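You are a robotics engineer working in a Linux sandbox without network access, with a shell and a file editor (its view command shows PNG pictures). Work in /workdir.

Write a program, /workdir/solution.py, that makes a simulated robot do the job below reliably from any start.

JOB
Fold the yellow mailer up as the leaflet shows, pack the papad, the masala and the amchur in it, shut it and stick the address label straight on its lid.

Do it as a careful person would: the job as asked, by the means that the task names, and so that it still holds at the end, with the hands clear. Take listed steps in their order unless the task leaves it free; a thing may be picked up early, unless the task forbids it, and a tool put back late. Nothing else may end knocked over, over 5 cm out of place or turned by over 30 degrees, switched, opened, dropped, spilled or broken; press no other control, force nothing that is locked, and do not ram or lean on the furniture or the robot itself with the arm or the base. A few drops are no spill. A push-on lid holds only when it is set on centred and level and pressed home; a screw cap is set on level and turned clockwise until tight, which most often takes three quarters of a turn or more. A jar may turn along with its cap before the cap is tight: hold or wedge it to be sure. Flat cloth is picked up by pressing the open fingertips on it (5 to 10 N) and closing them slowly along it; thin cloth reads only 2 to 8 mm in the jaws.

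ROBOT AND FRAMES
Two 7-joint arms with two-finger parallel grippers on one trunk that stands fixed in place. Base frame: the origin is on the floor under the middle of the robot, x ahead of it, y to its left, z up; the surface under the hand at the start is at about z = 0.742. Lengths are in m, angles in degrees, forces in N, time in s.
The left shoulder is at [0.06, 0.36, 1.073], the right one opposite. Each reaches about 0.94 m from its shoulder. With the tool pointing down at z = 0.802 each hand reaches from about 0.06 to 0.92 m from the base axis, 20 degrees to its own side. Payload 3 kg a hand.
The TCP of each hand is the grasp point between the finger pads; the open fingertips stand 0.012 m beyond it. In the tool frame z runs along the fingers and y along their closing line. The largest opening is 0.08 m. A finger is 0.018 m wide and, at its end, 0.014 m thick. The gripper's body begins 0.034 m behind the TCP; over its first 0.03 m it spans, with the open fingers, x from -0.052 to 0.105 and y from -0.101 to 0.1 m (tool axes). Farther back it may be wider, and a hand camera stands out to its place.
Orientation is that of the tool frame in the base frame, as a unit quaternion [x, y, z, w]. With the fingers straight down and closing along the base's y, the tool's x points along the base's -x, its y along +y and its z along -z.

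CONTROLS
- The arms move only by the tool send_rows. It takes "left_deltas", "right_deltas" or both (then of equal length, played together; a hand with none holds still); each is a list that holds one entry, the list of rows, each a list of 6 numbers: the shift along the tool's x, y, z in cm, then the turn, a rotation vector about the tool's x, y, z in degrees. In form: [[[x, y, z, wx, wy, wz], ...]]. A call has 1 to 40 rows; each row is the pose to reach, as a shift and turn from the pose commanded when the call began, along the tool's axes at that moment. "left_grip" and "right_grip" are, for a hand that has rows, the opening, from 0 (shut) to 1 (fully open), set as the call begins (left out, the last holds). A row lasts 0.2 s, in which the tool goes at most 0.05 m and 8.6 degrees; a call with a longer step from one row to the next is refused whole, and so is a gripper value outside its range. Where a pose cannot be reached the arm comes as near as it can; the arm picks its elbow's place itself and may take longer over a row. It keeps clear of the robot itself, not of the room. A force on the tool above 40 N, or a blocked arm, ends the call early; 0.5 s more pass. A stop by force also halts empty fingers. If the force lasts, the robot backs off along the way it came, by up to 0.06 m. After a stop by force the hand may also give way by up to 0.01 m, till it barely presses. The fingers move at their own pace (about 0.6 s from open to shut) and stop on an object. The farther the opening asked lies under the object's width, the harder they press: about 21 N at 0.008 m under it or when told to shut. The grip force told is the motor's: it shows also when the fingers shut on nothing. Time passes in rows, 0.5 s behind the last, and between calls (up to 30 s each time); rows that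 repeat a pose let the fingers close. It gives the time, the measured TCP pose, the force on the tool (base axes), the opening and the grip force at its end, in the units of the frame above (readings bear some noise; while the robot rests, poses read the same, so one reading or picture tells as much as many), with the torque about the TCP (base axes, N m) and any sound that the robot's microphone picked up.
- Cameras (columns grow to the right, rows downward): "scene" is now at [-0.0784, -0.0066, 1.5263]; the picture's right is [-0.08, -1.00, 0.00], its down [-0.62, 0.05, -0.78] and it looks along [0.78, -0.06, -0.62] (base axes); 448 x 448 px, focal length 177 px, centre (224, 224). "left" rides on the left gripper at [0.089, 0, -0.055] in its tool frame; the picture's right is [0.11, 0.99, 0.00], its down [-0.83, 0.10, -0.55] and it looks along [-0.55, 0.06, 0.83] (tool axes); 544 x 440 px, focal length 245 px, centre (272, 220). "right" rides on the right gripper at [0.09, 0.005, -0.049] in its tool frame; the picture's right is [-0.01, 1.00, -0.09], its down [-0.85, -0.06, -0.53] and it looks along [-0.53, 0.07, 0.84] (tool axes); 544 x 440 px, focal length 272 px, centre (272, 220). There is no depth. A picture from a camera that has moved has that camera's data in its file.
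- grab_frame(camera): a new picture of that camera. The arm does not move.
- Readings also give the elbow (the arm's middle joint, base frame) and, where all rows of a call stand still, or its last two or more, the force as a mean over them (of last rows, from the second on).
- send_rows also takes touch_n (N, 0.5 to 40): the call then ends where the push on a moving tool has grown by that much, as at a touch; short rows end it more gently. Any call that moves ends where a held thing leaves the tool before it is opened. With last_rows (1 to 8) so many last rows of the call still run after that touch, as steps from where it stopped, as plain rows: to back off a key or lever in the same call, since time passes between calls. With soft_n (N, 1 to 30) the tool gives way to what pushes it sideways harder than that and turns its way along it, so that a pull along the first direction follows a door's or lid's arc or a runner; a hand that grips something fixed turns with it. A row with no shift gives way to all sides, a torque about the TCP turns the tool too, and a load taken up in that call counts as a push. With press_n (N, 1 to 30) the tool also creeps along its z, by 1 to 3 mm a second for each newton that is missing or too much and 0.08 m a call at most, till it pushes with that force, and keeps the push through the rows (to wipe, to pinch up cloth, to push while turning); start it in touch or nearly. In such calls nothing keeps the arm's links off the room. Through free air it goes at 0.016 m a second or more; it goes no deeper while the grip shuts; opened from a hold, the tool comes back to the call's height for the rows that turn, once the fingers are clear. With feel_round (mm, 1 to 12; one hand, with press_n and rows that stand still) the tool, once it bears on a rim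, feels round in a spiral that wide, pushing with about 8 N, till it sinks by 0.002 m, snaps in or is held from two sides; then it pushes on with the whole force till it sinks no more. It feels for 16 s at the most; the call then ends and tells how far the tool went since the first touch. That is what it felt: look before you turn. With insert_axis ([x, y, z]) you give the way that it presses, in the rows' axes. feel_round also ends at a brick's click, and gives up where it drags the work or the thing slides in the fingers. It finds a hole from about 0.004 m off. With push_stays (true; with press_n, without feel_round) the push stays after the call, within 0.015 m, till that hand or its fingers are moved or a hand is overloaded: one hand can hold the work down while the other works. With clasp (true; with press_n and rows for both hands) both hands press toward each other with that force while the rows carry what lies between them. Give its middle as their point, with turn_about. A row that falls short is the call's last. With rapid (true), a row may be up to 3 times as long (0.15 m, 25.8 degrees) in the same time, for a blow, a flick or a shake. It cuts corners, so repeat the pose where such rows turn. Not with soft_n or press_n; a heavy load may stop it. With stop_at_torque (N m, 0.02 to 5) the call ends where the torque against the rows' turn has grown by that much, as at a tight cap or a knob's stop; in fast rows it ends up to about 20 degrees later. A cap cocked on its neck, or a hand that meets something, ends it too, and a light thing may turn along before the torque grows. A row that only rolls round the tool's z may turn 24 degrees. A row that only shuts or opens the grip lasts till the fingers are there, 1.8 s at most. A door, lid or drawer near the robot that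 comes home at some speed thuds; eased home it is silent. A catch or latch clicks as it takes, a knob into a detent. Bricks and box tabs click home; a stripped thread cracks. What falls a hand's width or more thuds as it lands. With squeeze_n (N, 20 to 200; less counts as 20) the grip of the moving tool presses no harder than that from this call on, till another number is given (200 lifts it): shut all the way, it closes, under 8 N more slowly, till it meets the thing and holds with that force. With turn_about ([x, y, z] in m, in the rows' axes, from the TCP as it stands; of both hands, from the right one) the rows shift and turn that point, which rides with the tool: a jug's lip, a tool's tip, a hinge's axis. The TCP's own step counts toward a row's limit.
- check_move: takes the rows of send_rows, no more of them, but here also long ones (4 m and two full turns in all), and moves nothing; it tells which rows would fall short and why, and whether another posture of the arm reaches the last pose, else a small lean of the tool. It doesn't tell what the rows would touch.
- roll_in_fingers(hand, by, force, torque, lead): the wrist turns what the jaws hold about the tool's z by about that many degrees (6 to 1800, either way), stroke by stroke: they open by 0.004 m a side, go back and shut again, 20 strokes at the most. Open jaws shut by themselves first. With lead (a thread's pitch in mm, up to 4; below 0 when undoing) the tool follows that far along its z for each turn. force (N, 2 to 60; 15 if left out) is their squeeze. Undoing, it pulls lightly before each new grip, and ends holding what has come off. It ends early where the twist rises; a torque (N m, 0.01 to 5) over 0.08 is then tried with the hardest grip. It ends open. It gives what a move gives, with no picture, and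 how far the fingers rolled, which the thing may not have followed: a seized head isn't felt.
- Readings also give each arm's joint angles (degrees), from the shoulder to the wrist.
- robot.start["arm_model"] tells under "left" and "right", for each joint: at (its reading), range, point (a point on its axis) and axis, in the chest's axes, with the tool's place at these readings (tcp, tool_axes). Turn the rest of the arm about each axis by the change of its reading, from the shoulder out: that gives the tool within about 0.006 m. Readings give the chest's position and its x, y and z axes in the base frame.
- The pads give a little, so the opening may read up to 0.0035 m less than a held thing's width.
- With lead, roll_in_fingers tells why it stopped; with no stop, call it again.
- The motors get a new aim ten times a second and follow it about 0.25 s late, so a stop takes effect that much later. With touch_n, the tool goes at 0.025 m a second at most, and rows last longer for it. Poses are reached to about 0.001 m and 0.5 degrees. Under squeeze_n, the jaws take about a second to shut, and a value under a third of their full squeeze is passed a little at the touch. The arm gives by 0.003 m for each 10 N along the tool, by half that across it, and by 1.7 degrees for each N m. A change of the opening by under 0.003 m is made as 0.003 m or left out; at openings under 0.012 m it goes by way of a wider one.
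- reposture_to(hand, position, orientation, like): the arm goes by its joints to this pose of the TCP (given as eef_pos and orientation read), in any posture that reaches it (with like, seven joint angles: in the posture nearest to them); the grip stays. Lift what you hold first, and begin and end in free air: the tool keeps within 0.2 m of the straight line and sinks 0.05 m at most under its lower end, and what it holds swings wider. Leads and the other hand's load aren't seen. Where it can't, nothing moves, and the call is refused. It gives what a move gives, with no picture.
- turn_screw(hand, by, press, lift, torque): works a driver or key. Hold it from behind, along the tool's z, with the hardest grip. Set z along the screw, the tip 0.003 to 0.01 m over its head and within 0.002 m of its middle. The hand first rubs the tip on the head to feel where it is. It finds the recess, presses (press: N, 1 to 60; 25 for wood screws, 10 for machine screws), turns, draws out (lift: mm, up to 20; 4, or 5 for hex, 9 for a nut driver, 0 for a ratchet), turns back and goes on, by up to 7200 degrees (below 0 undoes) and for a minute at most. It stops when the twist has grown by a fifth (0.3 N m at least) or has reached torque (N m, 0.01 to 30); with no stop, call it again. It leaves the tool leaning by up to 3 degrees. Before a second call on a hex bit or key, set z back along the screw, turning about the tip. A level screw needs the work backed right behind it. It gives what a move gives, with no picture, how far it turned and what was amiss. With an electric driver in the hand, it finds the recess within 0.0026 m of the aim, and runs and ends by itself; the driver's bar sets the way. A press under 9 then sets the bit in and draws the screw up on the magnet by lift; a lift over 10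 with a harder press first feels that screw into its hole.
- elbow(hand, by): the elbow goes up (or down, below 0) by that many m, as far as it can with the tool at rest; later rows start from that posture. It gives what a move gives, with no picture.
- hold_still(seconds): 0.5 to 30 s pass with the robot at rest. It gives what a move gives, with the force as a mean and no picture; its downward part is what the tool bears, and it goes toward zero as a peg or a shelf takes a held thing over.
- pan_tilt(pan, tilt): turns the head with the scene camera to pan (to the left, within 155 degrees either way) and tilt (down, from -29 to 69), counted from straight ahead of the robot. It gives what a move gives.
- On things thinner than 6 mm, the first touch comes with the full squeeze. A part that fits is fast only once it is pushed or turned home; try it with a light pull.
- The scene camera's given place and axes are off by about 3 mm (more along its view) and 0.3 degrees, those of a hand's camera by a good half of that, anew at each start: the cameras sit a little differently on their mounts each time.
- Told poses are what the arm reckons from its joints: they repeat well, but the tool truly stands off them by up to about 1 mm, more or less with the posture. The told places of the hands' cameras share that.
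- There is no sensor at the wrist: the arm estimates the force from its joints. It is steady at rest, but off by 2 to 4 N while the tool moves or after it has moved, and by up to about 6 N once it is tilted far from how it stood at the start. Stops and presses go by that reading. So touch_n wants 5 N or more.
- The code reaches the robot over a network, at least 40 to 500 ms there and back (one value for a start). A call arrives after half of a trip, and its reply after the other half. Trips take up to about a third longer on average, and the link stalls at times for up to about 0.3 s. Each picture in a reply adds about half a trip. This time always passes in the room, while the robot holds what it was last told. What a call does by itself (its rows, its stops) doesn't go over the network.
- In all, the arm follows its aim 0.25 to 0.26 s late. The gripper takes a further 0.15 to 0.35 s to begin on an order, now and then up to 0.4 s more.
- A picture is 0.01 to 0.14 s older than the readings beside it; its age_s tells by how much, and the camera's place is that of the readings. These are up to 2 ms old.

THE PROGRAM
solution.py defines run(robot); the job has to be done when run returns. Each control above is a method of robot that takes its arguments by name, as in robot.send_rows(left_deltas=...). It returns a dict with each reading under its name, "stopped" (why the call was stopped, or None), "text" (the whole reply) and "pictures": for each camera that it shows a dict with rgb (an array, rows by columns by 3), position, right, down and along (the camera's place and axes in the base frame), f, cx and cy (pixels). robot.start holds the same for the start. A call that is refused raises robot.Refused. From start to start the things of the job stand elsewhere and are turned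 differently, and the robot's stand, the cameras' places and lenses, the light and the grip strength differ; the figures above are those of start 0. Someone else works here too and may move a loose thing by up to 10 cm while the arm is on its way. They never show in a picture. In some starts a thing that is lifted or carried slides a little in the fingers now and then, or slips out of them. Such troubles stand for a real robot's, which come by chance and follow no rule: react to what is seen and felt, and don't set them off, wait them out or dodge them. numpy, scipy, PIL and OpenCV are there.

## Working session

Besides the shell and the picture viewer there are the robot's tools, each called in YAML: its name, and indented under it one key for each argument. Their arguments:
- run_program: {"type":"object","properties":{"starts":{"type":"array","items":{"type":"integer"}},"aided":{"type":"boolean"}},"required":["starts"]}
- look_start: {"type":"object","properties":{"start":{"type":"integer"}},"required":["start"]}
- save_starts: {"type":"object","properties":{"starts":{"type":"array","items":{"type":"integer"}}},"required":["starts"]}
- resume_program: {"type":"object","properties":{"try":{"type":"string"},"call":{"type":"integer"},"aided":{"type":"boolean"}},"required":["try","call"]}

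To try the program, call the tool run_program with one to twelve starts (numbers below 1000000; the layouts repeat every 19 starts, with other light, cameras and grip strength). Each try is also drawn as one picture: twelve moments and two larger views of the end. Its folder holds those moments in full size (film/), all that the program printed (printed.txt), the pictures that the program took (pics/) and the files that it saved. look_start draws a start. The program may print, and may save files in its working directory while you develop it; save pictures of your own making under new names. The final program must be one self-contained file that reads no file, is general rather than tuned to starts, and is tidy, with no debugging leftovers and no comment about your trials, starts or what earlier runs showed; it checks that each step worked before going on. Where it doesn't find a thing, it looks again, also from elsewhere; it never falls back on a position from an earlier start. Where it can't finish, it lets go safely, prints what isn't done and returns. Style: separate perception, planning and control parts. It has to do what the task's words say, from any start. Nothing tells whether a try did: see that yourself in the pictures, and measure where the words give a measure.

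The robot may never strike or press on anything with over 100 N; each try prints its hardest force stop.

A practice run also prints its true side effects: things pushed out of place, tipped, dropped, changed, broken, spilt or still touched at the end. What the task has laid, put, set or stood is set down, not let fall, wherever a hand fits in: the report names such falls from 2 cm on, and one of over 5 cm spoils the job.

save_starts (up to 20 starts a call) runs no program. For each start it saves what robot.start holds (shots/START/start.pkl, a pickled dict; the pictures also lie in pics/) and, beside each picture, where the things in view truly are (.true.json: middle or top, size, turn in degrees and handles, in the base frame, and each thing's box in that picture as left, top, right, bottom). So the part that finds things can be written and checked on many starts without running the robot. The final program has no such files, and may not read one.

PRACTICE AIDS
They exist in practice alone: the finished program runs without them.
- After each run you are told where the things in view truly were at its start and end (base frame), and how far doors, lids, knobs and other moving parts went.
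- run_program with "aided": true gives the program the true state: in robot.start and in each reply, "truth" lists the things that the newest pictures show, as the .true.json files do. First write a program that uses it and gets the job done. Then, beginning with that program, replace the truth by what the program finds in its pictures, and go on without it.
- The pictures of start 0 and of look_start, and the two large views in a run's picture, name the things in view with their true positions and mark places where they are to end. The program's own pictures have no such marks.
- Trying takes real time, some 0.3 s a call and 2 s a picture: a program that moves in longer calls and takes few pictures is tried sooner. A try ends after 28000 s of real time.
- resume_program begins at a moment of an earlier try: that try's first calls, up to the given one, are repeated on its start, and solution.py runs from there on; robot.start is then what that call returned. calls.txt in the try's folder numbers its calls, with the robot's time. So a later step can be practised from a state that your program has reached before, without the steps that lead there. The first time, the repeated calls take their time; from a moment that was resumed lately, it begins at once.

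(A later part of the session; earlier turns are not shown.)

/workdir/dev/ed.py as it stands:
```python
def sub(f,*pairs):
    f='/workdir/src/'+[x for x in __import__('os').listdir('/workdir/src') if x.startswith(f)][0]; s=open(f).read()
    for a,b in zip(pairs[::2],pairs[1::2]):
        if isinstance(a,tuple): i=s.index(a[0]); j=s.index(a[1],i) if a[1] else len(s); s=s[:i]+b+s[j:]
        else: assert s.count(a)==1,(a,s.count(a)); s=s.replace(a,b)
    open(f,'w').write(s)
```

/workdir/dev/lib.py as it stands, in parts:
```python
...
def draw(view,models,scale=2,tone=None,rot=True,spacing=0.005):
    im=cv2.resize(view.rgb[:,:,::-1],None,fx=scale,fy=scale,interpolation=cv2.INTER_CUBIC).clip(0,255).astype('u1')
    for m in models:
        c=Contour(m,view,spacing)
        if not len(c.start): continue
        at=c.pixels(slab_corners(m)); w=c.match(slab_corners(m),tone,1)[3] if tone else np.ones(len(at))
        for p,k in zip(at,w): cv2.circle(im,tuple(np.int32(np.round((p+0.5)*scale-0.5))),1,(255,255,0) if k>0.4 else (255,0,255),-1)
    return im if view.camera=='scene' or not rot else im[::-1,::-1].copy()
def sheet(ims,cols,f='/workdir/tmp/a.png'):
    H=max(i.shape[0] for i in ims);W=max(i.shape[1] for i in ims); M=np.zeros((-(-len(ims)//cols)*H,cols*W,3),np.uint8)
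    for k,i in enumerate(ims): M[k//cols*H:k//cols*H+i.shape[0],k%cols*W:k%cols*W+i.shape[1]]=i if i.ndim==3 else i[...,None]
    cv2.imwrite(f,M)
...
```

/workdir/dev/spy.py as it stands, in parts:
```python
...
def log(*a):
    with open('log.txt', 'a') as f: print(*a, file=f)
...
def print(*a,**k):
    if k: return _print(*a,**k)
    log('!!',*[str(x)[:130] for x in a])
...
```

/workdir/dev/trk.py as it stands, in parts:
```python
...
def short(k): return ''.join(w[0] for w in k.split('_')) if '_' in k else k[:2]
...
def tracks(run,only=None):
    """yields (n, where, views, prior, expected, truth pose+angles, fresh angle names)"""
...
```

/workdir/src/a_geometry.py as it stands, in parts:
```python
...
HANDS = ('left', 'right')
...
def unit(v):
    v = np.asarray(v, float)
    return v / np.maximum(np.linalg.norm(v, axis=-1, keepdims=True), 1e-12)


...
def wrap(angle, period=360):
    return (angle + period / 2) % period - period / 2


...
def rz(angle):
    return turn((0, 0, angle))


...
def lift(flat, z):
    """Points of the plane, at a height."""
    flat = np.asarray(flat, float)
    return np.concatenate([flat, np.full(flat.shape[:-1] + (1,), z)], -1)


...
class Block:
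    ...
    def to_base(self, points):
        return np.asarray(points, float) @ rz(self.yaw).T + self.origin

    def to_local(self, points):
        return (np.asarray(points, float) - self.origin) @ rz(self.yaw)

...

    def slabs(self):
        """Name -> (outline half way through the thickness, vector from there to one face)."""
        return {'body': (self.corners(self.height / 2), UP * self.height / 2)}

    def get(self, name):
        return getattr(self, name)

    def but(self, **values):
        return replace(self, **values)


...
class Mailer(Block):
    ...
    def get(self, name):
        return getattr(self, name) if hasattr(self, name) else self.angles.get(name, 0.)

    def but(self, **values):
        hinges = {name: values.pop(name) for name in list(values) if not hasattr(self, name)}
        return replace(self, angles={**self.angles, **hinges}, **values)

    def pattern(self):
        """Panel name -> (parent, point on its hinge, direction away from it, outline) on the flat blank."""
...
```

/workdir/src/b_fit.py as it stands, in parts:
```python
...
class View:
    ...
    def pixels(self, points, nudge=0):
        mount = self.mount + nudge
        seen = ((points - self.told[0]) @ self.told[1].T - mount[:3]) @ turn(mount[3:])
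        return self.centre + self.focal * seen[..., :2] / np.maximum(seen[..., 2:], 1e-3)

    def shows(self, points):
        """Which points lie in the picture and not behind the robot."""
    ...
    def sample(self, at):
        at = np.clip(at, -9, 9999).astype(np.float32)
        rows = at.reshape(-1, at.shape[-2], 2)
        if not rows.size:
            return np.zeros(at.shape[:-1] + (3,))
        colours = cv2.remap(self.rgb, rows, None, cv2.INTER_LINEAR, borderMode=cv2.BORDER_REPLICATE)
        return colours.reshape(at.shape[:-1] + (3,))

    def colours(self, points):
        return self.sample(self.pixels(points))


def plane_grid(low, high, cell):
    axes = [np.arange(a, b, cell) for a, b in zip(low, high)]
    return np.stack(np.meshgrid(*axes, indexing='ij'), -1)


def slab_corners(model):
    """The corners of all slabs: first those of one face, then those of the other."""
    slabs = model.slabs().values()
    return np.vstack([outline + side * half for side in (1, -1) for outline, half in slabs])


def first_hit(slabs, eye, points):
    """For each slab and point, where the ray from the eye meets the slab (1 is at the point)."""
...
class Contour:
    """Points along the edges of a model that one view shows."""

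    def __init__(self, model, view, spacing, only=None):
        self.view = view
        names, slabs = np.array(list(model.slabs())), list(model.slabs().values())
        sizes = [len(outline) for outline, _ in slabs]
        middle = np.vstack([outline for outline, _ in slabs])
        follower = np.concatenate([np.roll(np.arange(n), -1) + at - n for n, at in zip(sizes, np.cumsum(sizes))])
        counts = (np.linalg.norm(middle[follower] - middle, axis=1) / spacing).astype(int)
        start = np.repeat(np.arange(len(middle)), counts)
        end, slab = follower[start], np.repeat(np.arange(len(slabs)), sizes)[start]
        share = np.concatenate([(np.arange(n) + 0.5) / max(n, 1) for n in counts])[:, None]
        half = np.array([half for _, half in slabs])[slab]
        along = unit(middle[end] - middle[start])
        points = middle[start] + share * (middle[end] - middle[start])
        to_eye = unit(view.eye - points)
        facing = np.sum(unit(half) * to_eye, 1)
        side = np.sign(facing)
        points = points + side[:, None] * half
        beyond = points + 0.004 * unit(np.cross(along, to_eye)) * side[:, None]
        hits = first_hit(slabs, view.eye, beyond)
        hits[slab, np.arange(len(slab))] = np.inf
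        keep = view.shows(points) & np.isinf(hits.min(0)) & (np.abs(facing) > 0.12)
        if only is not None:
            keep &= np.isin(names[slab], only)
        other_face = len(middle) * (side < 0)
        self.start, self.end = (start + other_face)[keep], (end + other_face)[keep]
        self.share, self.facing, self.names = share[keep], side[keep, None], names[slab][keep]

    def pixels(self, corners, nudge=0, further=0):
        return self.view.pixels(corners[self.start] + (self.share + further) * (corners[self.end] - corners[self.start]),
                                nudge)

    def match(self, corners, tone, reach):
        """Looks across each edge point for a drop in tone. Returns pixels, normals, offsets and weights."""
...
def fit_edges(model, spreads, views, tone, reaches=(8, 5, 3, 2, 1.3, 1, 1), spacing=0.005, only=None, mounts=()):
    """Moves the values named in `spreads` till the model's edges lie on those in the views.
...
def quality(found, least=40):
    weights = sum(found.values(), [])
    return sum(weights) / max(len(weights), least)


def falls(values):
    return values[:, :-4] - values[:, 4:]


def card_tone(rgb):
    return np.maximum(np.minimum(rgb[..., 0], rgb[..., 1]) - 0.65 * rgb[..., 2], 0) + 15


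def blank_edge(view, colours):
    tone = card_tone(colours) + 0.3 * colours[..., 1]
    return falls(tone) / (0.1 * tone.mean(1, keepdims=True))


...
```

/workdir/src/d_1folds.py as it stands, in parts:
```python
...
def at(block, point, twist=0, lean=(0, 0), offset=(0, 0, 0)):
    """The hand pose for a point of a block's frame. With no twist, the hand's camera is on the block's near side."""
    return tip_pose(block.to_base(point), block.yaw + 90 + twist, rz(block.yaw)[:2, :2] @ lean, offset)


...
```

View /workdir/tmp/a.png

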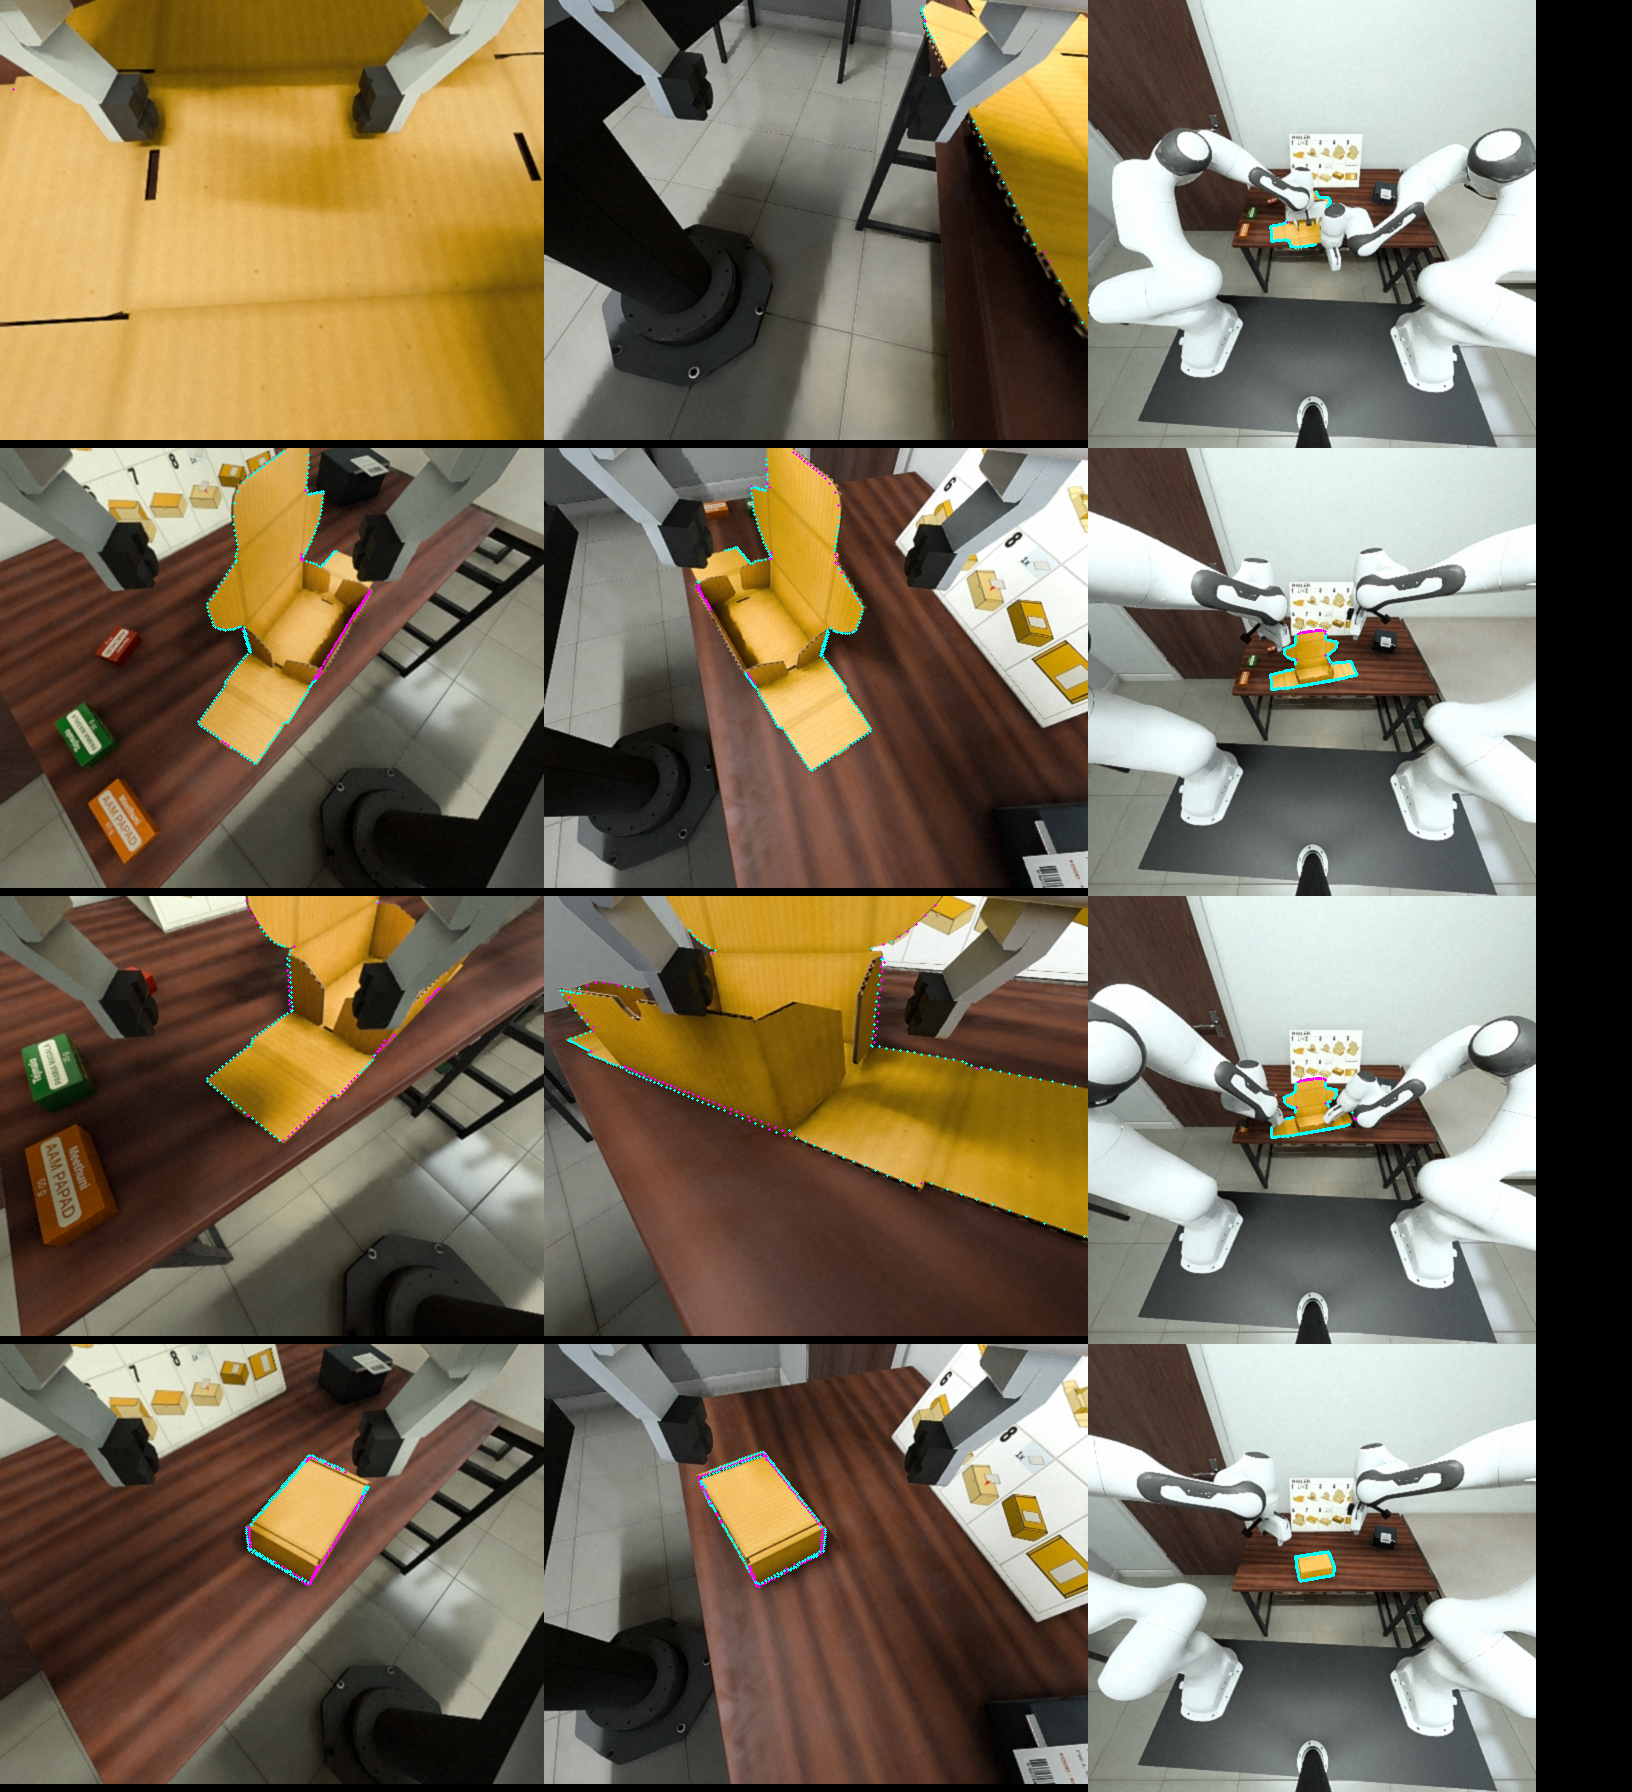

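```bash
cd /workdir && python3 - <<'P'
import glob,re,collections,numpy as np
D=collections.defaultdict(list)
for f in sorted(glob.glob('runs/06[4-9]_*/log.txt')+glob.glob('runs/070*/log.txt')):
    step=None;k=0
    for l in open(f):
        if l.startswith('=='): step=l.split()[1].zfill(2)+' '+' '.join(l.split()[4:5]); k=0
        m=re.match(r'\[\d+\] (\w+) (-?[\d.]+),(-?[\d.]+),(-?[\d.]+)',l)
        if m: D[step,m.group(1)].append([float(x) for x in m.groups()[1:]])
for k in sorted(D):
    a=np.array(D[k]); print(k,len(a),'min',a.min(0),'max',a.max(0))
P
```

```text
Traceback (most recent call last):
  File "<stdin>", line 9, in <module>
TypeError: '<' not supported between instances of 'NoneType' and 'str'
```

```bash
cd /workdir && cat > dev/moves.py <<'P'
import glob,re,collections,numpy as np,sys
D=collections.defaultdict(list)
for f in sorted(sum([glob.glob(f'/workdir/runs/{p}_*/log.txt') for p in sys.argv[1:]],[])):
    step='';k=0
    for l in open(f):
        if l.startswith('=='): step=l.split()[1].zfill(2)+' '+' '.join(l.split()[4:5]); k=0
        m=re.match(r'\[\d+\] (\w+) (-?[\d.]+),(-?[\d.]+),(-?[\d.]+)',l)
        if m: D[step,m.group(1)].append([float(x) for x in m.groups()[1:]])
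for k in sorted(D):
    a=np.array(D[k])
    if np.abs(a).max()>0.3: print(*k,len(a),'min',*a.min(0),'max',*a.max(0))
P
python3 dev/moves.py '06[7-9]' 070
```

```text
01 make_room watch 13 min 0.0 -0.1 -0.4 max 1.6 0.1 0.4
02 drag watch 47 min -164.7 -61.7 -1.9 max 19.9 20.0 17.0
03 fold_front fold_front 12 min -0.9 -1.0 0.0 max 1.2 1.3 1.0
03 fold_front watch 10 min 0.0 0.0 0.0 max 2.1 4.1 2.0
04 fold_back fold_back 9 min -1.3 -1.3 0.0 max 0.5 0.4 1.0
04 fold_back watch 12 min -0.9 -2.2 0.0 max 0.4 2.2 1.0
05 fold_ear watch 9 min 0.0 -1.2 0.0 max 0.9 1.0 1.0
06 fold_ear watch 9 min -0.6 0.9 -1.0 max 1.1 1.3 0.0
07 fold_ear watch 9 min -0.9 1.1 -1.0 max 0.7 3.2 0.0
08 fold_ear watch 9 min -0.6 0.0 0.0 max 0.0 1.3 0.0
09 roll_side roll_side 11 min -3.2 -16.8 0.0 max 0.0 0.0 10.0
09 roll_side watch 12 min -75.9 -68.2 -16.0 max -1.3 6.5 3.0
10 roll_side roll_side 10 min 0.0 -0.5 0.0 max 1.0 0.9 0.0
10 roll_side watch 10 min -0.1 -28.5 -2.0 max 113.3 2.7 20.0
12 pack pack 14 min 0.0 -1.2 -1.0 max 3.2 0.0 0.0
13 pack pack 14 min 0.0 0.0 0.0 max 0.1 1.0 0.0
14 fold_wing fold_wing 7 min 0.0 0.0 -1.0 max 0.3 1.0 0.0
14 fold_wing watch 7 min 0.0 0.0 0.0 max 0.5 1.0 0.0
15 fold_wing fold_wing 7 min -0.9 0.0 0.0 max 0.4 1.3 1.0
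15 fold_wing watch 7 min 0.0 0.0 0.0 max 0.5 1.0 0.0
16 fold_flap fold_flap 7 min -0.5 0.0 -1.0 max 1.2 1.3 0.0
16 fold_flap watch 7 min -0.8 0.0 -1.0 max 0.4 1.2 0.0
17 tuck watch 7 min -0.4 -2.2 0.0 max 1.0 0.0 0.0
18 stick_label stick_label 2 min 0.0 0.0 0.0 max 1.3 0.5 0.0
18 turn_box watch 2 min 0.0 0.0 12.0 max 0.0 0.0 12.0
19 stick_label ready 12 min 0.0 0.0 -12.0 max 0.0 0.0 0.0
19 stick_label watch 12 min -0.3 -1.0 -1.0 max 5.3 2.5 0.0
```

```bash
cd /workdir && python3 - <<'P'
exec(open('dev/ed.py').read())
sub('b_',
'''    """Points along the edges of a model that one view shows."""
''','''    """Points along the edges that one view shows of a model: its silhouette, and cut edges that face the camera."""
''',
('''        to_eye = unit(view.eye - points)''','''        if only is not None'''),
'''        to_eye = unit(view.eye - points)
        cut = (cdist(points, points) + (slab[:, None] == slab)).min(1) > 0.55 * spacing
        cut &= np.sum(np.cross(along, unit(half)) * to_eye, 1) > 0.4
        facing = np.sum(unit(half) * to_eye, 1)
        side = np.sign(facing)
        points = points + side[:, None] * half
        beyond = 0.004 * unit(np.cross(along, to_eye)) * side[:, None]
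        hits = first_hit(slabs, view.eye, np.array([points + beyond, points - beyond / 2]))
        hits[slab, :, np.arange(len(slab))] = np.inf
        outside, inside = hits.min(0)
        keep = view.shows(points) & (np.abs(facing) > 0.12) & (inside > 1) & (np.isinf(outside) | cut & (outside > 1))
''',
'''        self.share, self.facing, self.names = share[keep], side[keep, None], names[slab][keep]
''','''        self.share, self.facing, self.names = share[keep], side[keep, None], names[slab][keep]
        self.points, self.beyond = points[keep], beyond[keep]
''')
open('src/b_fit.py','a').write('''

def card_edge(view, colours):
    yellow = np.maximum(colours[..., :2].min(-1) - colours[..., 2], 0) + 30
    return np.maximum(blank_edge(view, colours), falls(yellow) / (0.2 * yellow.mean(1, keepdims=True)))


def search_place(box, views, reach, swing):
    """The place, within a distance and a turn of where the mailer was, at which its outline shows best."""
    shifts = lift(plane_grid((-reach, -reach), (reach + 1e-4,) * 2, 0.008).reshape(-1, 1, 2), 0)
    turns, scores = np.arange(-swing, swing + 1, 4), 0
    for view in views:
        contour = Contour(box, view, 0.01)
        pairs = contour.points + np.array([-2, 2])[:, None, None, None] * contour.beyond - box.origin
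        tones = np.log([card_tone(view.colours(pairs @ rz(angle).T + box.origin + shifts)) + 20 for angle in turns])
        scores = scores + np.clip(tones[:, 0] - tones[:, 1], -0.5, 0.5).sum(-1)
    angle, shift = np.unravel_index(scores.argmax(), scores.shape)
    return box.but(x=box.x + shifts[shift, 0, 0], y=box.y + shifts[shift, 0, 1], yaw=box.yaw + turns[angle])


def search_hinge(box, views, name):
    """The angle of a hinge at which the mailer's edges show best."""
    def score(model):
        corners = slab_corners(model)
        return sum((Contour(model, view, 0.005).match(corners, card_edge, 2)[3] - 0.4).sum() for view in views)

    return max([box] + [box.but(**{name: angle}) for angle in range(0, 115, 6)], key=score)
''')
P
cat > tmp/t3.py <<'P'
exec(open('/workdir/dev/trk.py').read())
HINGES=['front','back','lid','flap']+[f'{h}_{p}' for h in HANDS for p in ('front_ear','back_ear','wing')]
for n,w,views,prior,e,t,A,T in tracks(sys.argv[1],[int(a) for a in sys.argv[2:]]):
    t0=time.time(); b=prior.but(**e)
    if w.startswith('watch'): b=search_place(b,views,0.032,8)
    d0=t.to_local(b.origin)*1000; y0=wrap(b.yaw-t.yaw); t1=time.time()
    b,found=fit_edges(b,dict(x=0.005,y=0.005,yaw=3,**{k:4 for k in HINGES}),views,card_edge,(5,3,2,1.3,1))
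    d=t.to_local(b.origin)*1000
    print(n,w[:12],f'{d0[0]:.0f},{d0[1]:.0f},{y0:.0f} > {d[0]:.1f},{d[1]:.1f},{wrap(b.yaw-t.yaw):.1f} q{quality(found):.2f}',*[f'{short(k)}={b.get(k):.0f}/{A[k]:.0f}({np.mean(found.get(k,[0])):.1f}x{len(found.get(k,[]))})' for k in A if k in HINGES and (k in e or abs(b.get(k)-A[k])>3)],f'{t1-t0:.1f}s {time.time()-t1:.1f}s')
P
python3 tmp/t3.py 070_20
```

```text
56 watch/drag -0,-0,-0 > -0.1,-0.6,-0.3 q0.94 0.0s 0.2s
68 watch/drag 3,-4,1 > -0.4,-0.8,-0.4 q0.94 0.0s 0.2s
79 watch/drag -1,-0,1 > 0.0,-0.5,0.4 q0.93 0.0s 0.2s
85 ready/front 0,0,0 > -0.0,-0.5,0.5 q0.90 0.0s 0.2s
98 front -1,0,-1 > -0.1,-0.4,-0.1 q0.94 fr=12/11(0.9x34) 0.0s 0.2s
111 watch/front -1,-1,-1 > -0.9,-0.5,-0.5 q0.90 fr=82/83(0.6x67) 0.0s 0.2s
116 ready/back 0,0,0 > -0.9,-0.8,-0.3 q0.88 0.0s 0.2s
129 back 1,1,0 > -0.8,0.0,0.3 q0.80 ba=36/34(0.3x9) li=-1/1(0.5x6) 0.0s 0.2s
141 watch/back 1,2,-1 > -0.2,-0.1,-0.1 q0.86 li=6/6(0.6x18) 0.0s 0.2s
145 ready/ear 0,0,0 > -0.4,-0.1,-0.0 q0.84 0.0s 0.2s
159 watch/ear 0,0,0 > 0.2,-0.7,0.1 q0.84 rbe=80/80(0.7x55) 0.0s 0.2s
163 ready/ear 0,0,0 > -0.1,-0.8,0.2 q0.84 0.0s 0.2s
181 watch/ear -0,-1,0 > -0.1,-1.0,-0.0 q0.79 rfe=82/81(0.5x44) 0.0s 0.2s
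186 ready/ear 0,0,0 > -0.3,-0.9,0.1 q0.81 0.0s 0.2s
199 watch/ear 0,-3,1 > 0.1,-0.9,0.3 q0.74 lbe=79/78(0.4x38) 0.0s 0.2s
205 ready/ear 0,0,0 > 0.0,-0.9,0.3 q0.80 0.0s 0.2s
218 watch/ear 0,0,0 > 0.2,-0.3,0.2 q0.78 lfe=80/81(0.4x47) 0.0s 0.2s
222 ready/roll_s 0,0,0 > -0.1,-0.6,0.3 q0.80 0.0s 0.2s
231 roll_side 0,0,0 > -0.2,-0.4,0.2 q0.77 0.0s 0.2s
262 watch/roll_s 3,-2,-1 > 0.5,-2.1,-0.1 q0.79 lfe=90/90(0.8x15) lbe=90/90(0.3x2) 0.0s 0.2s
267 ready/roll_s 0,0,0 > 0.2,-1.1,-0.1 q0.79 0.0s 0.2s
276 roll_side -1,0,0 > -0.1,-0.4,-0.3 q0.78 0.0s 0.2s
312 watch/roll_s 1,-2,0 > -0.4,-1.8,-0.4 q0.76 rfe=90/90(0.8x12) 0.0s 0.2s
317 ready/pack 0,0,0 > -0.5,-0.3,0.1 q0.77 0.0s 0.2s
332 pack 0,0,0 > 0.4,-0.3,-0.5 q0.80 0.0s 0.2s
339 pack 0,0,0 > 0.5,-0.2,-0.3 q0.77 0.0s 0.2s
344 watch/pack 0,0,0 > 0.0,-1.6,-0.3 q0.77 0.0s 0.2s
348 ready/pack 0,0,0 > -0.1,-0.5,0.2 q0.80 0.0s 0.2s
363 pack 0,0,0 > 0.9,-0.5,-0.3 q0.81 0.0s 0.2s
371 pack -1,0,0 > -0.1,-0.3,-0.6 q0.82 0.0s 0.2s
376 watch/pack 0,0,0 > -0.3,-1.7,-0.6 q0.77 0.0s 0.2s
380 ready/pack 0,0,0 > -0.4,-0.8,-0.2 q0.80 0.0s 0.2s
395 pack 0,0,0 > 0.7,-0.8,-0.6 q0.83 0.0s 0.2s
403 pack 0,0,0 > 0.1,-0.4,-0.6 q0.79 0.0s 0.2s
408 watch/pack 0,0,0 > -0.3,-1.7,-0.5 q0.79 0.0s 0.2s
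412 ready/wing 0,0,0 > -0.3,-0.8,-0.0 q0.81 0.0s 0.2s
421 wing 0,0,1 > 0.2,0.5,0.5 q0.79 0.0s 0.2s
432 watch/wing -0,-1,0 > -0.3,-1.4,0.1 q0.77 rw=92/93(0.9x63) 0.0s 0.2s
438 ready/wing 0,0,0 > -0.3,-0.5,0.4 q0.79 0.0s 0.2s
448 wing 1,-1,-1 > -0.5,0.3,-0.5 q0.75 0.0s 0.2s
459 watch/wing -0,-1,0 > -0.2,-1.2,-0.6 q0.78 lw=89/91(0.8x46) 0.0s 0.2s
465 ready/flap 0,0,0 > -0.2,-0.4,-0.2 q0.78 0.0s 0.2s
474 flap 0,0,0 > 0.2,-0.1,-0.3 q0.73 0.0s 0.2s
485 watch/flap 1,-1,1 > -0.1,-1.3,0.3 q0.76 li=9/8(0.4x16) fl=80/76(0.9x158) 0.0s 0.2s
490 ready/tuck 0,0,0 > 0.6,-0.4,0.3 q0.76 rw=90/93(0.6x18) 0.0s 0.2s
505 watch/tuck 0,1,0 > 0.1,-0.8,0.1 q0.77 li=90/89(1.0x92) fl=90/91(0.0x0) 0.0s 0.2s
509 ready/stick_ 0,-0,0 > -0.5,-0.3,0.5 q0.77 0.0s 0.2s
524 stick_label 0,0,0 > -0.9,-0.6,-0.3 q0.57 0.0s 0.2s
547 watch/stick_ 0,1,0 > 0.1,-0.7,0.2 q0.75 0.0s 0.2s
```

```bash
cd /workdir && rm -f tmp/a.png && cat > tmp/t2.py <<'P'
exec(open('/workdir/dev/trk.py').read())
ims=[]
def crop(v,t,k=4,r=(100,95)):
    im=draw(v,[t],k,card_edge,rot=False); c=np.clip(v.pixels(t.to_base((0,0,0.03))),r,np.array(v.rgb.shape[1::-1])-r).astype(int)
    return im[(c[1]-r[1])*k:(c[1]+r[1])*k,(c[0]-r[0])*k:(c[0]+r[0])*k][::-1,::-1]
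for n,w,views,prior,e,t,A,T in tracks(sys.argv[1],[int(a) for a in sys.argv[2:]]):
    ims+=[crop(v,t) for v in views[:2]]
sheet(ims,2)
P
python3 tmp/t2.py 070_20 312
```

```text
(no output)
```

View /workdir/tmp/a.png

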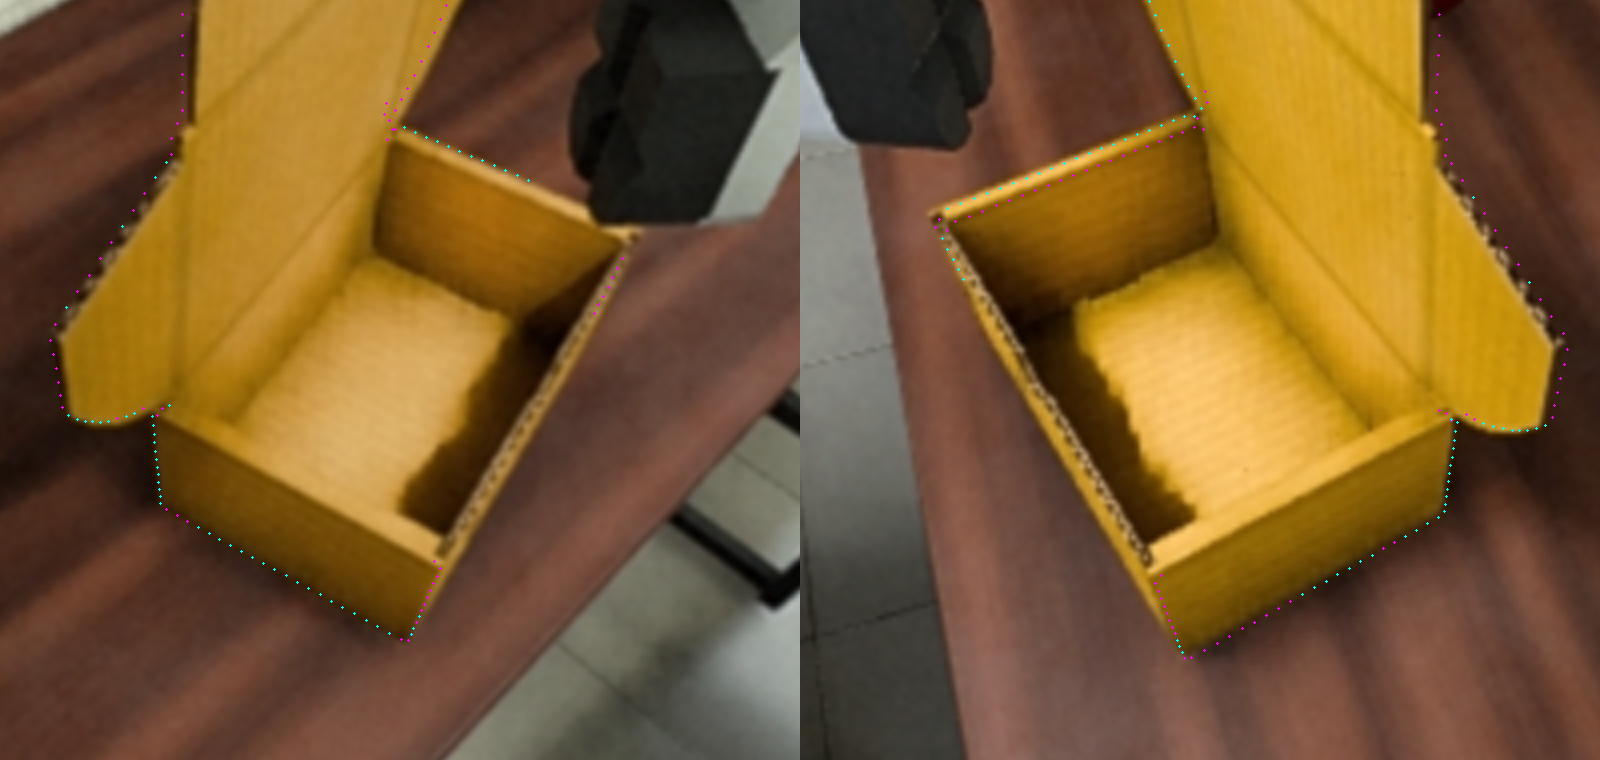

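```bash
cd /workdir && python3 - <<'P'
exec(open('dev/ed.py').read())
sub('b_',
('''        hits = first_hit(slabs, view.eye, np.array(''','''        keep = view.shows'''),
'''        hits = first_hit(slabs, view.eye, np.array([points + share * beyond for share in (-0.5, 0.3, 1)]))
        hits[slab, :, np.arange(len(slab))] = np.inf
        inside, outside = hits[:, 0].min(0), hits[:, 1:].min((0, 1))
''',
('def search_place',None),
'''def search_place(box, views, reach=0.112, swing=36):
    """The place, within a distance and a turn of where the mailer was, at which its outline shows best."""
    shifts = lift(plane_grid((-reach, -reach), (reach + 1e-4,) * 2, 0.008).reshape(-1, 1, 2), 0)
    turns, scores = np.arange(-swing, swing + 1, 4), 0
    for view in views:
        contour = Contour(box, view, 0.012)
        pairs = contour.points + np.array([-2, 2])[:, None, None, None] * contour.beyond - box.origin
        tones = np.log([card_tone(view.colours(pairs @ rz(angle).T + box.origin + shifts)) + 20 for angle in turns])
        scores = scores + np.clip(tones[:, 0] - tones[:, 1], -0.5, 0.5).sum(-1)
    angle, shift = np.unravel_index(scores.argmax(), scores.shape)
    return box.but(x=box.x + shifts[shift, 0, 0], y=box.y + shifts[shift, 0, 1], yaw=box.yaw + turns[angle])


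def search_hinge(box, views, name):
    """The angle of a hinge at which the mailer's edges show best; it changes only for a clear gain."""
    def score(model):
        corners = slab_corners(model)
        matches = [Contour(model, view, 0.005).match(corners, card_edge, 2)[3] for view in views]
        return (np.concatenate(matches) - 0.4).sum() + 8 * (model is box)

    return max([box] + [box.but(**{name: angle}) for angle in range(0, 115, 6)], key=score)


def fit_mailer(box, views):
    return fit_edges(box, dict(x=0.005, y=0.005, yaw=3, **dict.fromkeys(SPRINGY, 4)), views, card_edge, (5, 3, 2, 1.3, 1))


def follow_mailer(box, views):
    """Finds the mailer again, and the angles of panels that are not where they should be. Returns it and its quality."""
    box, found = max((fit_mailer(guess, views) for guess in (box, search_place(box, views))),
                     key=lambda fit: quality(fit[1], 200))
    for name in list(box.pattern())[1:]:
        weights = sum((found.get(panel, []) for panel in box.carried_by(name)), [])
        if sum(weights) < 0.5 * len(weights) - 3:
            turned = search_hinge(box, views, name)
            if turned is not box:
                box, found = fit_mailer(turned, views)
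    return box, quality(found, 150)
''',
'''def card_edge''','''SPRINGY = ['front', 'back', 'lid', 'flap'] + [f'{side}_{part}' for side in HANDS for part in ('front_ear', 'back_ear', 'wing')]


def card_edge''')
sub('a_','''    def slabs(self):
        placed, out''','''    def carried_by(self, name):
        """A panel and all that hang on it."""
        return sum((self.carried_by(other) for other, (parent, *_) in self.pattern().items() if parent == name), [name])

    def slabs(self):
        placed, out''')
P
cat > dev/trkeval.py <<'P'
"""chain evaluation: trkeval.py run [n...]; env TH"""
exec(open('/workdir/dev/trk.py').read())
TH=float(os.environ.get('TH',1.6))
for run in sys.argv[1].split(','):
  b=last=None; E=[];t0=time.time()
  for n,w,views,prior,e,t,A,T in tracks(run,[int(a) for a in sys.argv[2:]]):
    if b is None or sys.argv[2:]: b=prior
    elif np.linalg.norm(prior.origin-last.origin)>0.004 or abs(wrap(prior.yaw-last.yaw))>2: b=b.but(x=prior.x,y=prior.y,yaw=prior.yaw)
    b,q=follow_mailer(b.but(**e),views); last=t
    d=t.to_local(b.origin)*1000; y=wrap(b.yaw-t.yaw); E.append((*d[:2],y,q))
    bad=[f'{short(k)}={b.get(k):.0f}/{A[k]:.0f}' for k in A if abs(b.get(k)-A[k])>(5 if k in SPRINGY else 18)]
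    if bad or max(abs(d[0]),abs(d[1]),abs(y)*1.5)>TH or q<0.6: print(' ',n,w[:12],f'{d[0]:.1f},{d[1]:.1f},{y:.1f} q{q:.2f}',*bad)
  E=np.array(E); print(run,len(E),'mean',E.mean(0).round(2),'sd',E.std(0).round(2),f'{(time.time()-t0)/len(E):.1f}s')
P
export OMP_NUM_THREADS=1; python3 dev/trkeval.py 070_20,070_11,068_16 > tmp/o1 2>&1 & python3 dev/trkeval.py 070_14,070_19,070_13 > tmp/o2 2>&1; wait; cat tmp/o1 tmp/o2
```

```text
Traceback (most recent call last):
  File "/workdir/dev/trkeval.py", line 9, in <module>
    b,q=follow_mailer(b.but(**e),views); last=t
        ~~~~~~~~~~~~~^^^^^^^^^^^^^^^^^^
  File "/workdir/src/b_fit.py", line 242, in follow_mailer
    box, found = max((fit_mailer(guess, views) for guess in (box, search_place(box, views))),
                                                                  ~~~~~~~~~~~~^^^^^^^^^^^^
  File "/workdir/src/b_fit.py", line 220, in search_place
    tones = np.log([card_tone(view.colours(pairs @ rz(angle).T + box.origin + shifts)) + 20 for angle in turns])
                              ~~~~~~~~~~~~^^^^^^^^^^^^^^^^^^^^^^^^^^^^^^^^^^^^^^^^^^^
  File "/workdir/src/b_fit.py", line 52, in colours
    return self.sample(self.pixels(points))
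           ~~~~~~~~~~~^^^^^^^^^^^^^^^^^^^^^
  File "/workdir/src/b_fit.py", line 45, in sample
    rows = at.reshape(-1, at.shape[-2], 2)
ValueError: cannot reshape array of size 0 into shape (0,2)
070_14 52 mean [ 0.18  0.46 -0.05  0.78] sd [0.41 0.42 0.29 0.07] 1.5s
  631 ready/stick_ 1.4,0.3,-11.8 q0.76
  645 watch/withdr 1.4,0.4,-11.9 q0.82
  650 ready/stick_ 1.8,0.4,-11.9 q0.78
  660 watch/withdr 1.3,0.6,-12.0 q0.81
  664 ready/stick_ 1.2,0.1,-11.7 q0.79
  674 watch/withdr 1.3,0.6,-11.9 q0.77
070_19 53 mean [ 0.61  0.06 -1.39  0.8 ] sd [0.57 0.5  3.75 0.05] 1.1s
  127 front -0.5,-1.6,-0.5 q0.79
070_13 14 mean [ 0.08 -0.38  0.13  0.88] sd [0.42 0.46 0.34 0.04] 1.7s
```

```bash
cd /workdir && python3 - <<'P'
exec(open('dev/ed.py').read())
sub('b_',('''        at = np.clip(at, -9, 9999)''','''        colours = cv2.remap'''),
'''        if not at.size:
            return np.zeros(at.shape[:-1] + (3,))
        rows = np.clip(at, -9, 9999).astype(np.float32).reshape(-1, at.shape[-2], 2)
''')
P
export OMP_NUM_THREADS=1; python3 dev/trkeval.py 070_20,070_11,068_16,070_4,068_13 > tmp/o1 2>&1 & python3 dev/trkeval.py 067_3,068_12,068_1,068_0 > tmp/o2 2>&1; wait; cat tmp/o1 tmp/o2
```

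```text
  231 roll_side -0.2,-0.4,0.2 q0.78 fr=103/84
  262 watch/roll_s 0.5,-1.8,-0.1 q0.79
  312 watch/roll_s -0.4,-1.7,-0.4 q0.78
  459 watch/wing -0.2,-0.6,-0.7 q0.73 lr=0/75
  465 ready/flap -0.6,-0.2,-0.2 q0.71 lr=0/75 li=0/104 lbe=110/90
  474 flap 0.2,-0.0,-0.4 q0.73 lr=0/75 li=0/104 lbe=110/90
  485 watch/flap 0.4,-1.2,0.4 q0.70 lr=0/75 li=0/104
  490 ready/tuck 0.5,-0.2,-0.0 q0.71 lr=0/75 li=0/104 lbe=108/90
  505 watch/tuck -0.7,-0.9,0.2 q0.65 lr=0/75 li=0/104 lbe=108/90
  509 ready/stick_ -1.9,0.3,0.3 q0.65 lo=42/90 lr=0/75 li=0/104
  524 stick_label -0.8,-0.2,-0.1 q0.69 fr=117/89 li=0/104 lbe=107/90 rr=60/82
  547 watch/stick_ -0.1,-0.5,0.0 q0.80 fr=115/89 li=0/104 rr=60/82
070_20 49 mean [-0.16 -0.53 -0.09  0.81] sd [0.46 0.45 0.33 0.07] 1.5s
  126 watch/drag -0.4,-1.6,-0.0 q0.92
  209 ready/ear -0.1,-1.0,-0.2 q0.79 rfe=72/-1
  244 watch/ear 0.2,-1.7,-0.1 q0.75
  277 roll_side 0.2,-1.3,-0.2 q0.81 fr=116/84
  492 watch/wing 0.1,0.0,-0.3 q0.66 lo=114/90
  498 ready/flap -0.0,0.1,-0.1 q0.66 lo=114/90
  507 flap 1.1,-0.2,-0.3 q0.63 lo=114/90
  518 watch/flap -0.1,-0.6,0.4 q0.65 lo=114/90
  523 ready/tuck 0.0,-0.5,0.5 q0.66 lo=114/90
  538 watch/tuck -0.3,-0.2,0.3 q0.68 fr=108/89 lo=114/90
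  549 watch/turn_b 0.6,-0.6,-0.6 q0.72 fr=108/89 lo=114/90
  555 ready/stick_ 2.1,-1.0,-12.3 q0.68 fr=106/89 fl=84/90 lo=114/90
  571 watch/withdr 0.5,-0.7,-12.5 q0.65 fr=106/89 lo=114/90
  576 ready/stick_ 2.0,-0.6,-0.3 q0.66 fr=106/89 fl=84/90 lo=114/90
  586 watch/withdr 0.8,-0.5,-0.5 q0.65 fr=106/89 lo=114/90
  591 ready/stick_ 1.1,-0.6,-0.4 q0.65 fr=106/89 lo=114/90
  601 watch/withdr 0.3,-0.5,-0.5 q0.65 fr=106/89 lo=114/90
070_11 56 mean [ 0.12 -0.7  -0.59  0.76] sd [0.67 0.47 2.29 0.08] 1.6s
  101 ready/back -0.1,-0.6,0.3 q0.85 fr=114/83
  115 back 0.8,-0.4,0.5 q0.83 fr=55/83 li=-3/4
  216 roll_side -0.7,0.2,-0.1 q0.79 fr=111/86
  489 stick_label -1.6,-0.7,-0.4 q0.53
068_16 49 mean [0.14 0.03 0.02 0.79] sd [0.5  0.49 0.28 0.07] 1.1s
070_4 7 mean [-0.18  0.08 -0.08  0.92] sd [0.34 0.5  0.26 0.01] 1.1s
068_13 12 mean [-0.75 -0.31  0.46  0.91] sd [0.07 0.07 0.01 0.  ] 1.0s
  274 watch/roll_s 0.5,-1.9,0.2 q0.75
  385 wing 0.7,-0.3,0.2 q0.48
  483 stick_label -0.9,0.2,-0.3 q0.59 fr=112/89 lr=60/86
  505 stick_label 0.9,-0.4,-0.0 q0.65 fr=110/89 lr=60/86
067_3 49 mean [ 0.42 -0.33 -0.05  0.77] sd [0.56 0.51 0.29 0.08] 1.5s
  206 roll_side 0.4,-0.3,-0.2 q0.77 fr=115/82
068_12 48 mean [-0.03 -0.08 -0.04  0.78] sd [0.48 0.48 0.24 0.06] 1.3s
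  227 roll_side 0.1,-0.6,-0.2 q0.86 fr=118/84
  273 watch/withdr -4.3,63.6,22.3 q0.24 fr=55/80 lo=72/52 lr=0/35 li=0/73 lfe=54/81 rr=114/1 ri=36/1
  279 ready/roll_s -3.7,61.4,21.5 q0.26 fr=55/80 lo=72/52 lr=0/35 li=0/73 lfe=54/81 rr=114/1 ri=36/1 rw=102/0
  286 roll_side -1.7,72.0,13.9 q0.21 fr=24/80 ba=104/71 lo=72/51 lr=0/35 li=0/73 lfe=55/81 rr=114/-2 ri=36/-1 rw=12/1
  297 watch/withdr -22.4,108.8,2.4 q0.28 fr=27/80 lo=72/51 lr=0/35 li=0/73 lfe=61/81 rr=114/-1 ri=36/-1 rfe=37/82 rw=11/1
  301 ready/roll_s -11.2,106.0,-7.7 q0.33 fr=24/80 lo=72/51 lr=0/35 li=0/73 lfe=66/81 lw=-8/1 ro=54/4 rr=78/-1 ri=36/-1 rfe=30/82 rbe=73/79
  315 watch/withdr -33.8,68.4,1.4 q0.31 fr=25/80 li=10/4 fl=9/1 lo=78/51 lr=0/35 li=0/73 lfe=71/81 lbe=-2/80 lw=11/1 rw=9/1
068_1 25 mean [-3.05 18.87  2.16  0.73] sd [ 7.92 35.7   6.64  0.26] 3.7s
  82 watch/withdr 2.0,0.3,-0.1 q0.58 ba=119/0 rfe=18/0
  161 ready/ear 0.2,-0.1,0.3 q0.84 lfe=102/-1
  175 watch/ear -0.2,0.8,-0.5 q0.79 lfe=102/-1
  179 ready/ear -0.3,0.2,-0.4 q0.82 lfe=102/-1
  197 watch/ear 0.4,0.2,0.4 q0.79 lfe=101/-1
  202 ready/ear 0.3,-0.4,0.4 q0.83 lfe=101/-1
  215 watch/ear -0.1,0.7,-0.1 q0.78 lfe=101/-1
  219 ready/ear -0.1,0.3,-0.0 q0.81 lfe=101/-1
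  246 roll_side -0.1,-0.7,-0.0 q0.81 fr=120/83
  305 roll_side -0.5,-0.3,0.2 q0.82 fr=124/85
  395 watch/withdr -0.1,0.9,0.4 q0.74 ro=90/49 rr=0/56
  401 ready/roll_s 1.5,0.8,0.5 q0.64 ro=90/49 rr=0/56
  411 roll_side 1.2,0.5,0.5 q0.61 rr=0/56
  421 watch/withdr 1.0,0.5,0.2 q0.70 rr=30/56
  425 ready/roll_s 1.3,0.2,0.1 q0.69 ro=72/49 rr=30/56
  435 roll_side 1.4,0.3,-0.1 q0.66 rr=30/56
  442 watch/withdr 0.8,1.2,-0.0 q0.69 rr=30/56
068_0 33 mean [0.36 0.12 0.01 0.79] sd [0.66 0.47 0.32 0.09] 2.0s
```

```bash
cd /workdir && cat > tmp/t4.py <<'P'
exec(open('/workdir/dev/trk.py').read())
import collections
D=collections.defaultdict(list)
for run in sys.argv[1].split(','):
  b=last=old=None
  for n,w,views,prior,e,t,A,T in tracks(run):
    if 'withd' in w and n>200: break
    if not w.startswith('watch'): continue
    b=(b or t).but(x=t.x,y=t.y,yaw=t.yaw).but(**e)
    b,f=fit_mailer(b,views)
    if len(e)<=2 and old:
      for k in e:
        b0,f0=fit_mailer(old[0].but(**e),old[1])
        q=lambda f:quality({p:f.get(p,[]) for p in b.carried_by(k)},1)
        D[k+str(e[k])].append(f'{q(f)*100:.0f}/{q(f0)*100:.0f}')
    old=b,views
for k in D: print(k,*D[k])
P
export OMP_NUM_THREADS=1; python3 tmp/t4.py 070_20,070_11,068_16,070_14,070_19 > tmp/o1 2>&1 & python3 tmp/t4.py 067_3,068_12,068_1,068_0 > tmp/o2 2>&1; wait; paste tmp/o1 tmp/o2
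```

```text
front82 59/3 41/2 47/4 51/2 68/1	front82 68/3 51/1 56/2 52/2
back82 91/19 91/11 91/15 93/21 83/17	back82 88/16 91/19 93/15 90/16
lid4 90/17 90/10 90/12 93/20 83/19	lid4 86/12 90/16 93/13 89/14
right_back_ear81 66/7 49/2 58/4 65/5 55/4	right_back_ear81 60/5 57/4 73/3 60/3
right_front_ear81 54/27 24/20 48/23 43/27 63/23	right_front_ear81 46/24 39/23 47/18 54/22
left_back_ear81 37/7 48/7 56/4 47/7 44/6	left_back_ear81 49/9 53/6 55/7 45/4
left_front_ear81 42/28 33/10 26/10 25/18 20/10	left_front_ear81 45/14 42/26 45/19 32/15
right_wing90 86/15 84/9 74/2 87/10 57/5	right_wing90 72/10 82/10
left_wing90 76/4 55/6 62/6 48/7 57/7	left_wing90 38/7 67/2
lid9 82/27 73/29 78/26 77/26 70/22	lid9 68/24 82/16
flap76 90/7 95/6 85/5 93/6 80/2	flap76 88/5 93/3
lid90 98/30 99/20 93/30 97/47 95/7	lid90 96/10 96/42
flap90 0/0 0/0 0/0 0/0 0/0	flap90 0/0 0/0
```

```bash
cd /workdir && cat > tmp/t4.py <<'P'
exec(open('/workdir/dev/trk.py').read())
import collections
D=collections.defaultdict(list)
for run in sys.argv[1].split(','):
  b=last=old=None; E={}
  for n,w,views,prior,e,t,A,T in tracks(run):
    if 'withd' in w and n>200 or w=='roll_side': break
    if w.startswith('watch'): E=e
    if not w.startswith('ready'): continue
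    e=E
    b=(b or t).but(x=t.x,y=t.y,yaw=t.yaw).but(**e)
    b,f=fit_mailer(b,views)
    if len(e)<=2 and old:
      for k in e:
        b0,f0=fit_mailer(old[0].but(**e),old[1])
        q=lambda f:quality({p:f.get(p,[]) for p in b.carried_by(k)},1)
        D[k+str(e[k])].append(f'{q(f)*100:.0f}/{q(f0)*100:.0f}')
    old=b,views
for k in D: print(k,*D[k])
P
export OMP_NUM_THREADS=1; python3 tmp/t4.py 070_20,070_11,068_16,070_14,070_19 > tmp/o1 2>&1 & python3 tmp/t4.py 067_3,068_12,068_1,068_0 > tmp/o2 2>&1; wait; paste tmp/o1 tmp/o2; grep -n "== 9" runs/070_start19/log.txt; grep -A1 "== 9" runs/070_start19/log.txt
```

```text
front82 57/2 42/1 47/4 53/5 65/1	front82 65/2 53/2 54/2 60/4
back82 91/29 89/14 89/21 92/27 87/21	back82 88/20 91/30 91/15 93/16
lid4 93/26 87/18 86/16 93/30 87/29	lid4 89/18 91/28 90/15 93/18
right_back_ear81 68/3 62/1 69/4 65/2 56/3	right_back_ear81 64/1 57/1 77/1 67/2
right_front_ear81 20/12 7/14 74/52 14/9 13/11	right_front_ear81 17/11 18/13 9/11 8/11
left_back_ear81 32/0 62/7 48/2 46/1 42/3	left_back_ear81 45/0 49/0 58/0 53/0
left_front_ear81 35/52 1/9 14/55 24/23 1/4	left_front_ear81 18/25 44/29 19/29 7/8
32:== 9 @230 t=469 roll_side left
== 9 @230 t=469 roll_side left
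[235] ready 0.0,0.0,0.0
```

```bash
cd /workdir && rm -f tmp/a.png && cat > tmp/t2.py <<'P'
exec(open('/workdir/dev/trk.py').read())
ims=[]
def crop(v,t,k=4,r=(95,85)):
    im=draw(v,[t],k,card_edge,rot=False); c=np.clip(v.pixels(t.to_base((0,0,0.02))),r,np.array(v.rgb.shape[1::-1])-r).astype(int)
    return im[(c[1]-r[1])*k:(c[1]+r[1])*k,(c[0]-r[0])*k:(c[0]+r[0])*k][::-1,::-1]
for n,w,views,prior,e,t,A,T in tracks(sys.argv[1],[int(a) for a in sys.argv[2:]]):
    t,_=fit_mailer(t,views)
    ims+=[crop(v,t) for v in views[:2]]
sheet(ims,2)
P
python3 tmp/t2.py 070_19 230
```

```text
(no output)
```

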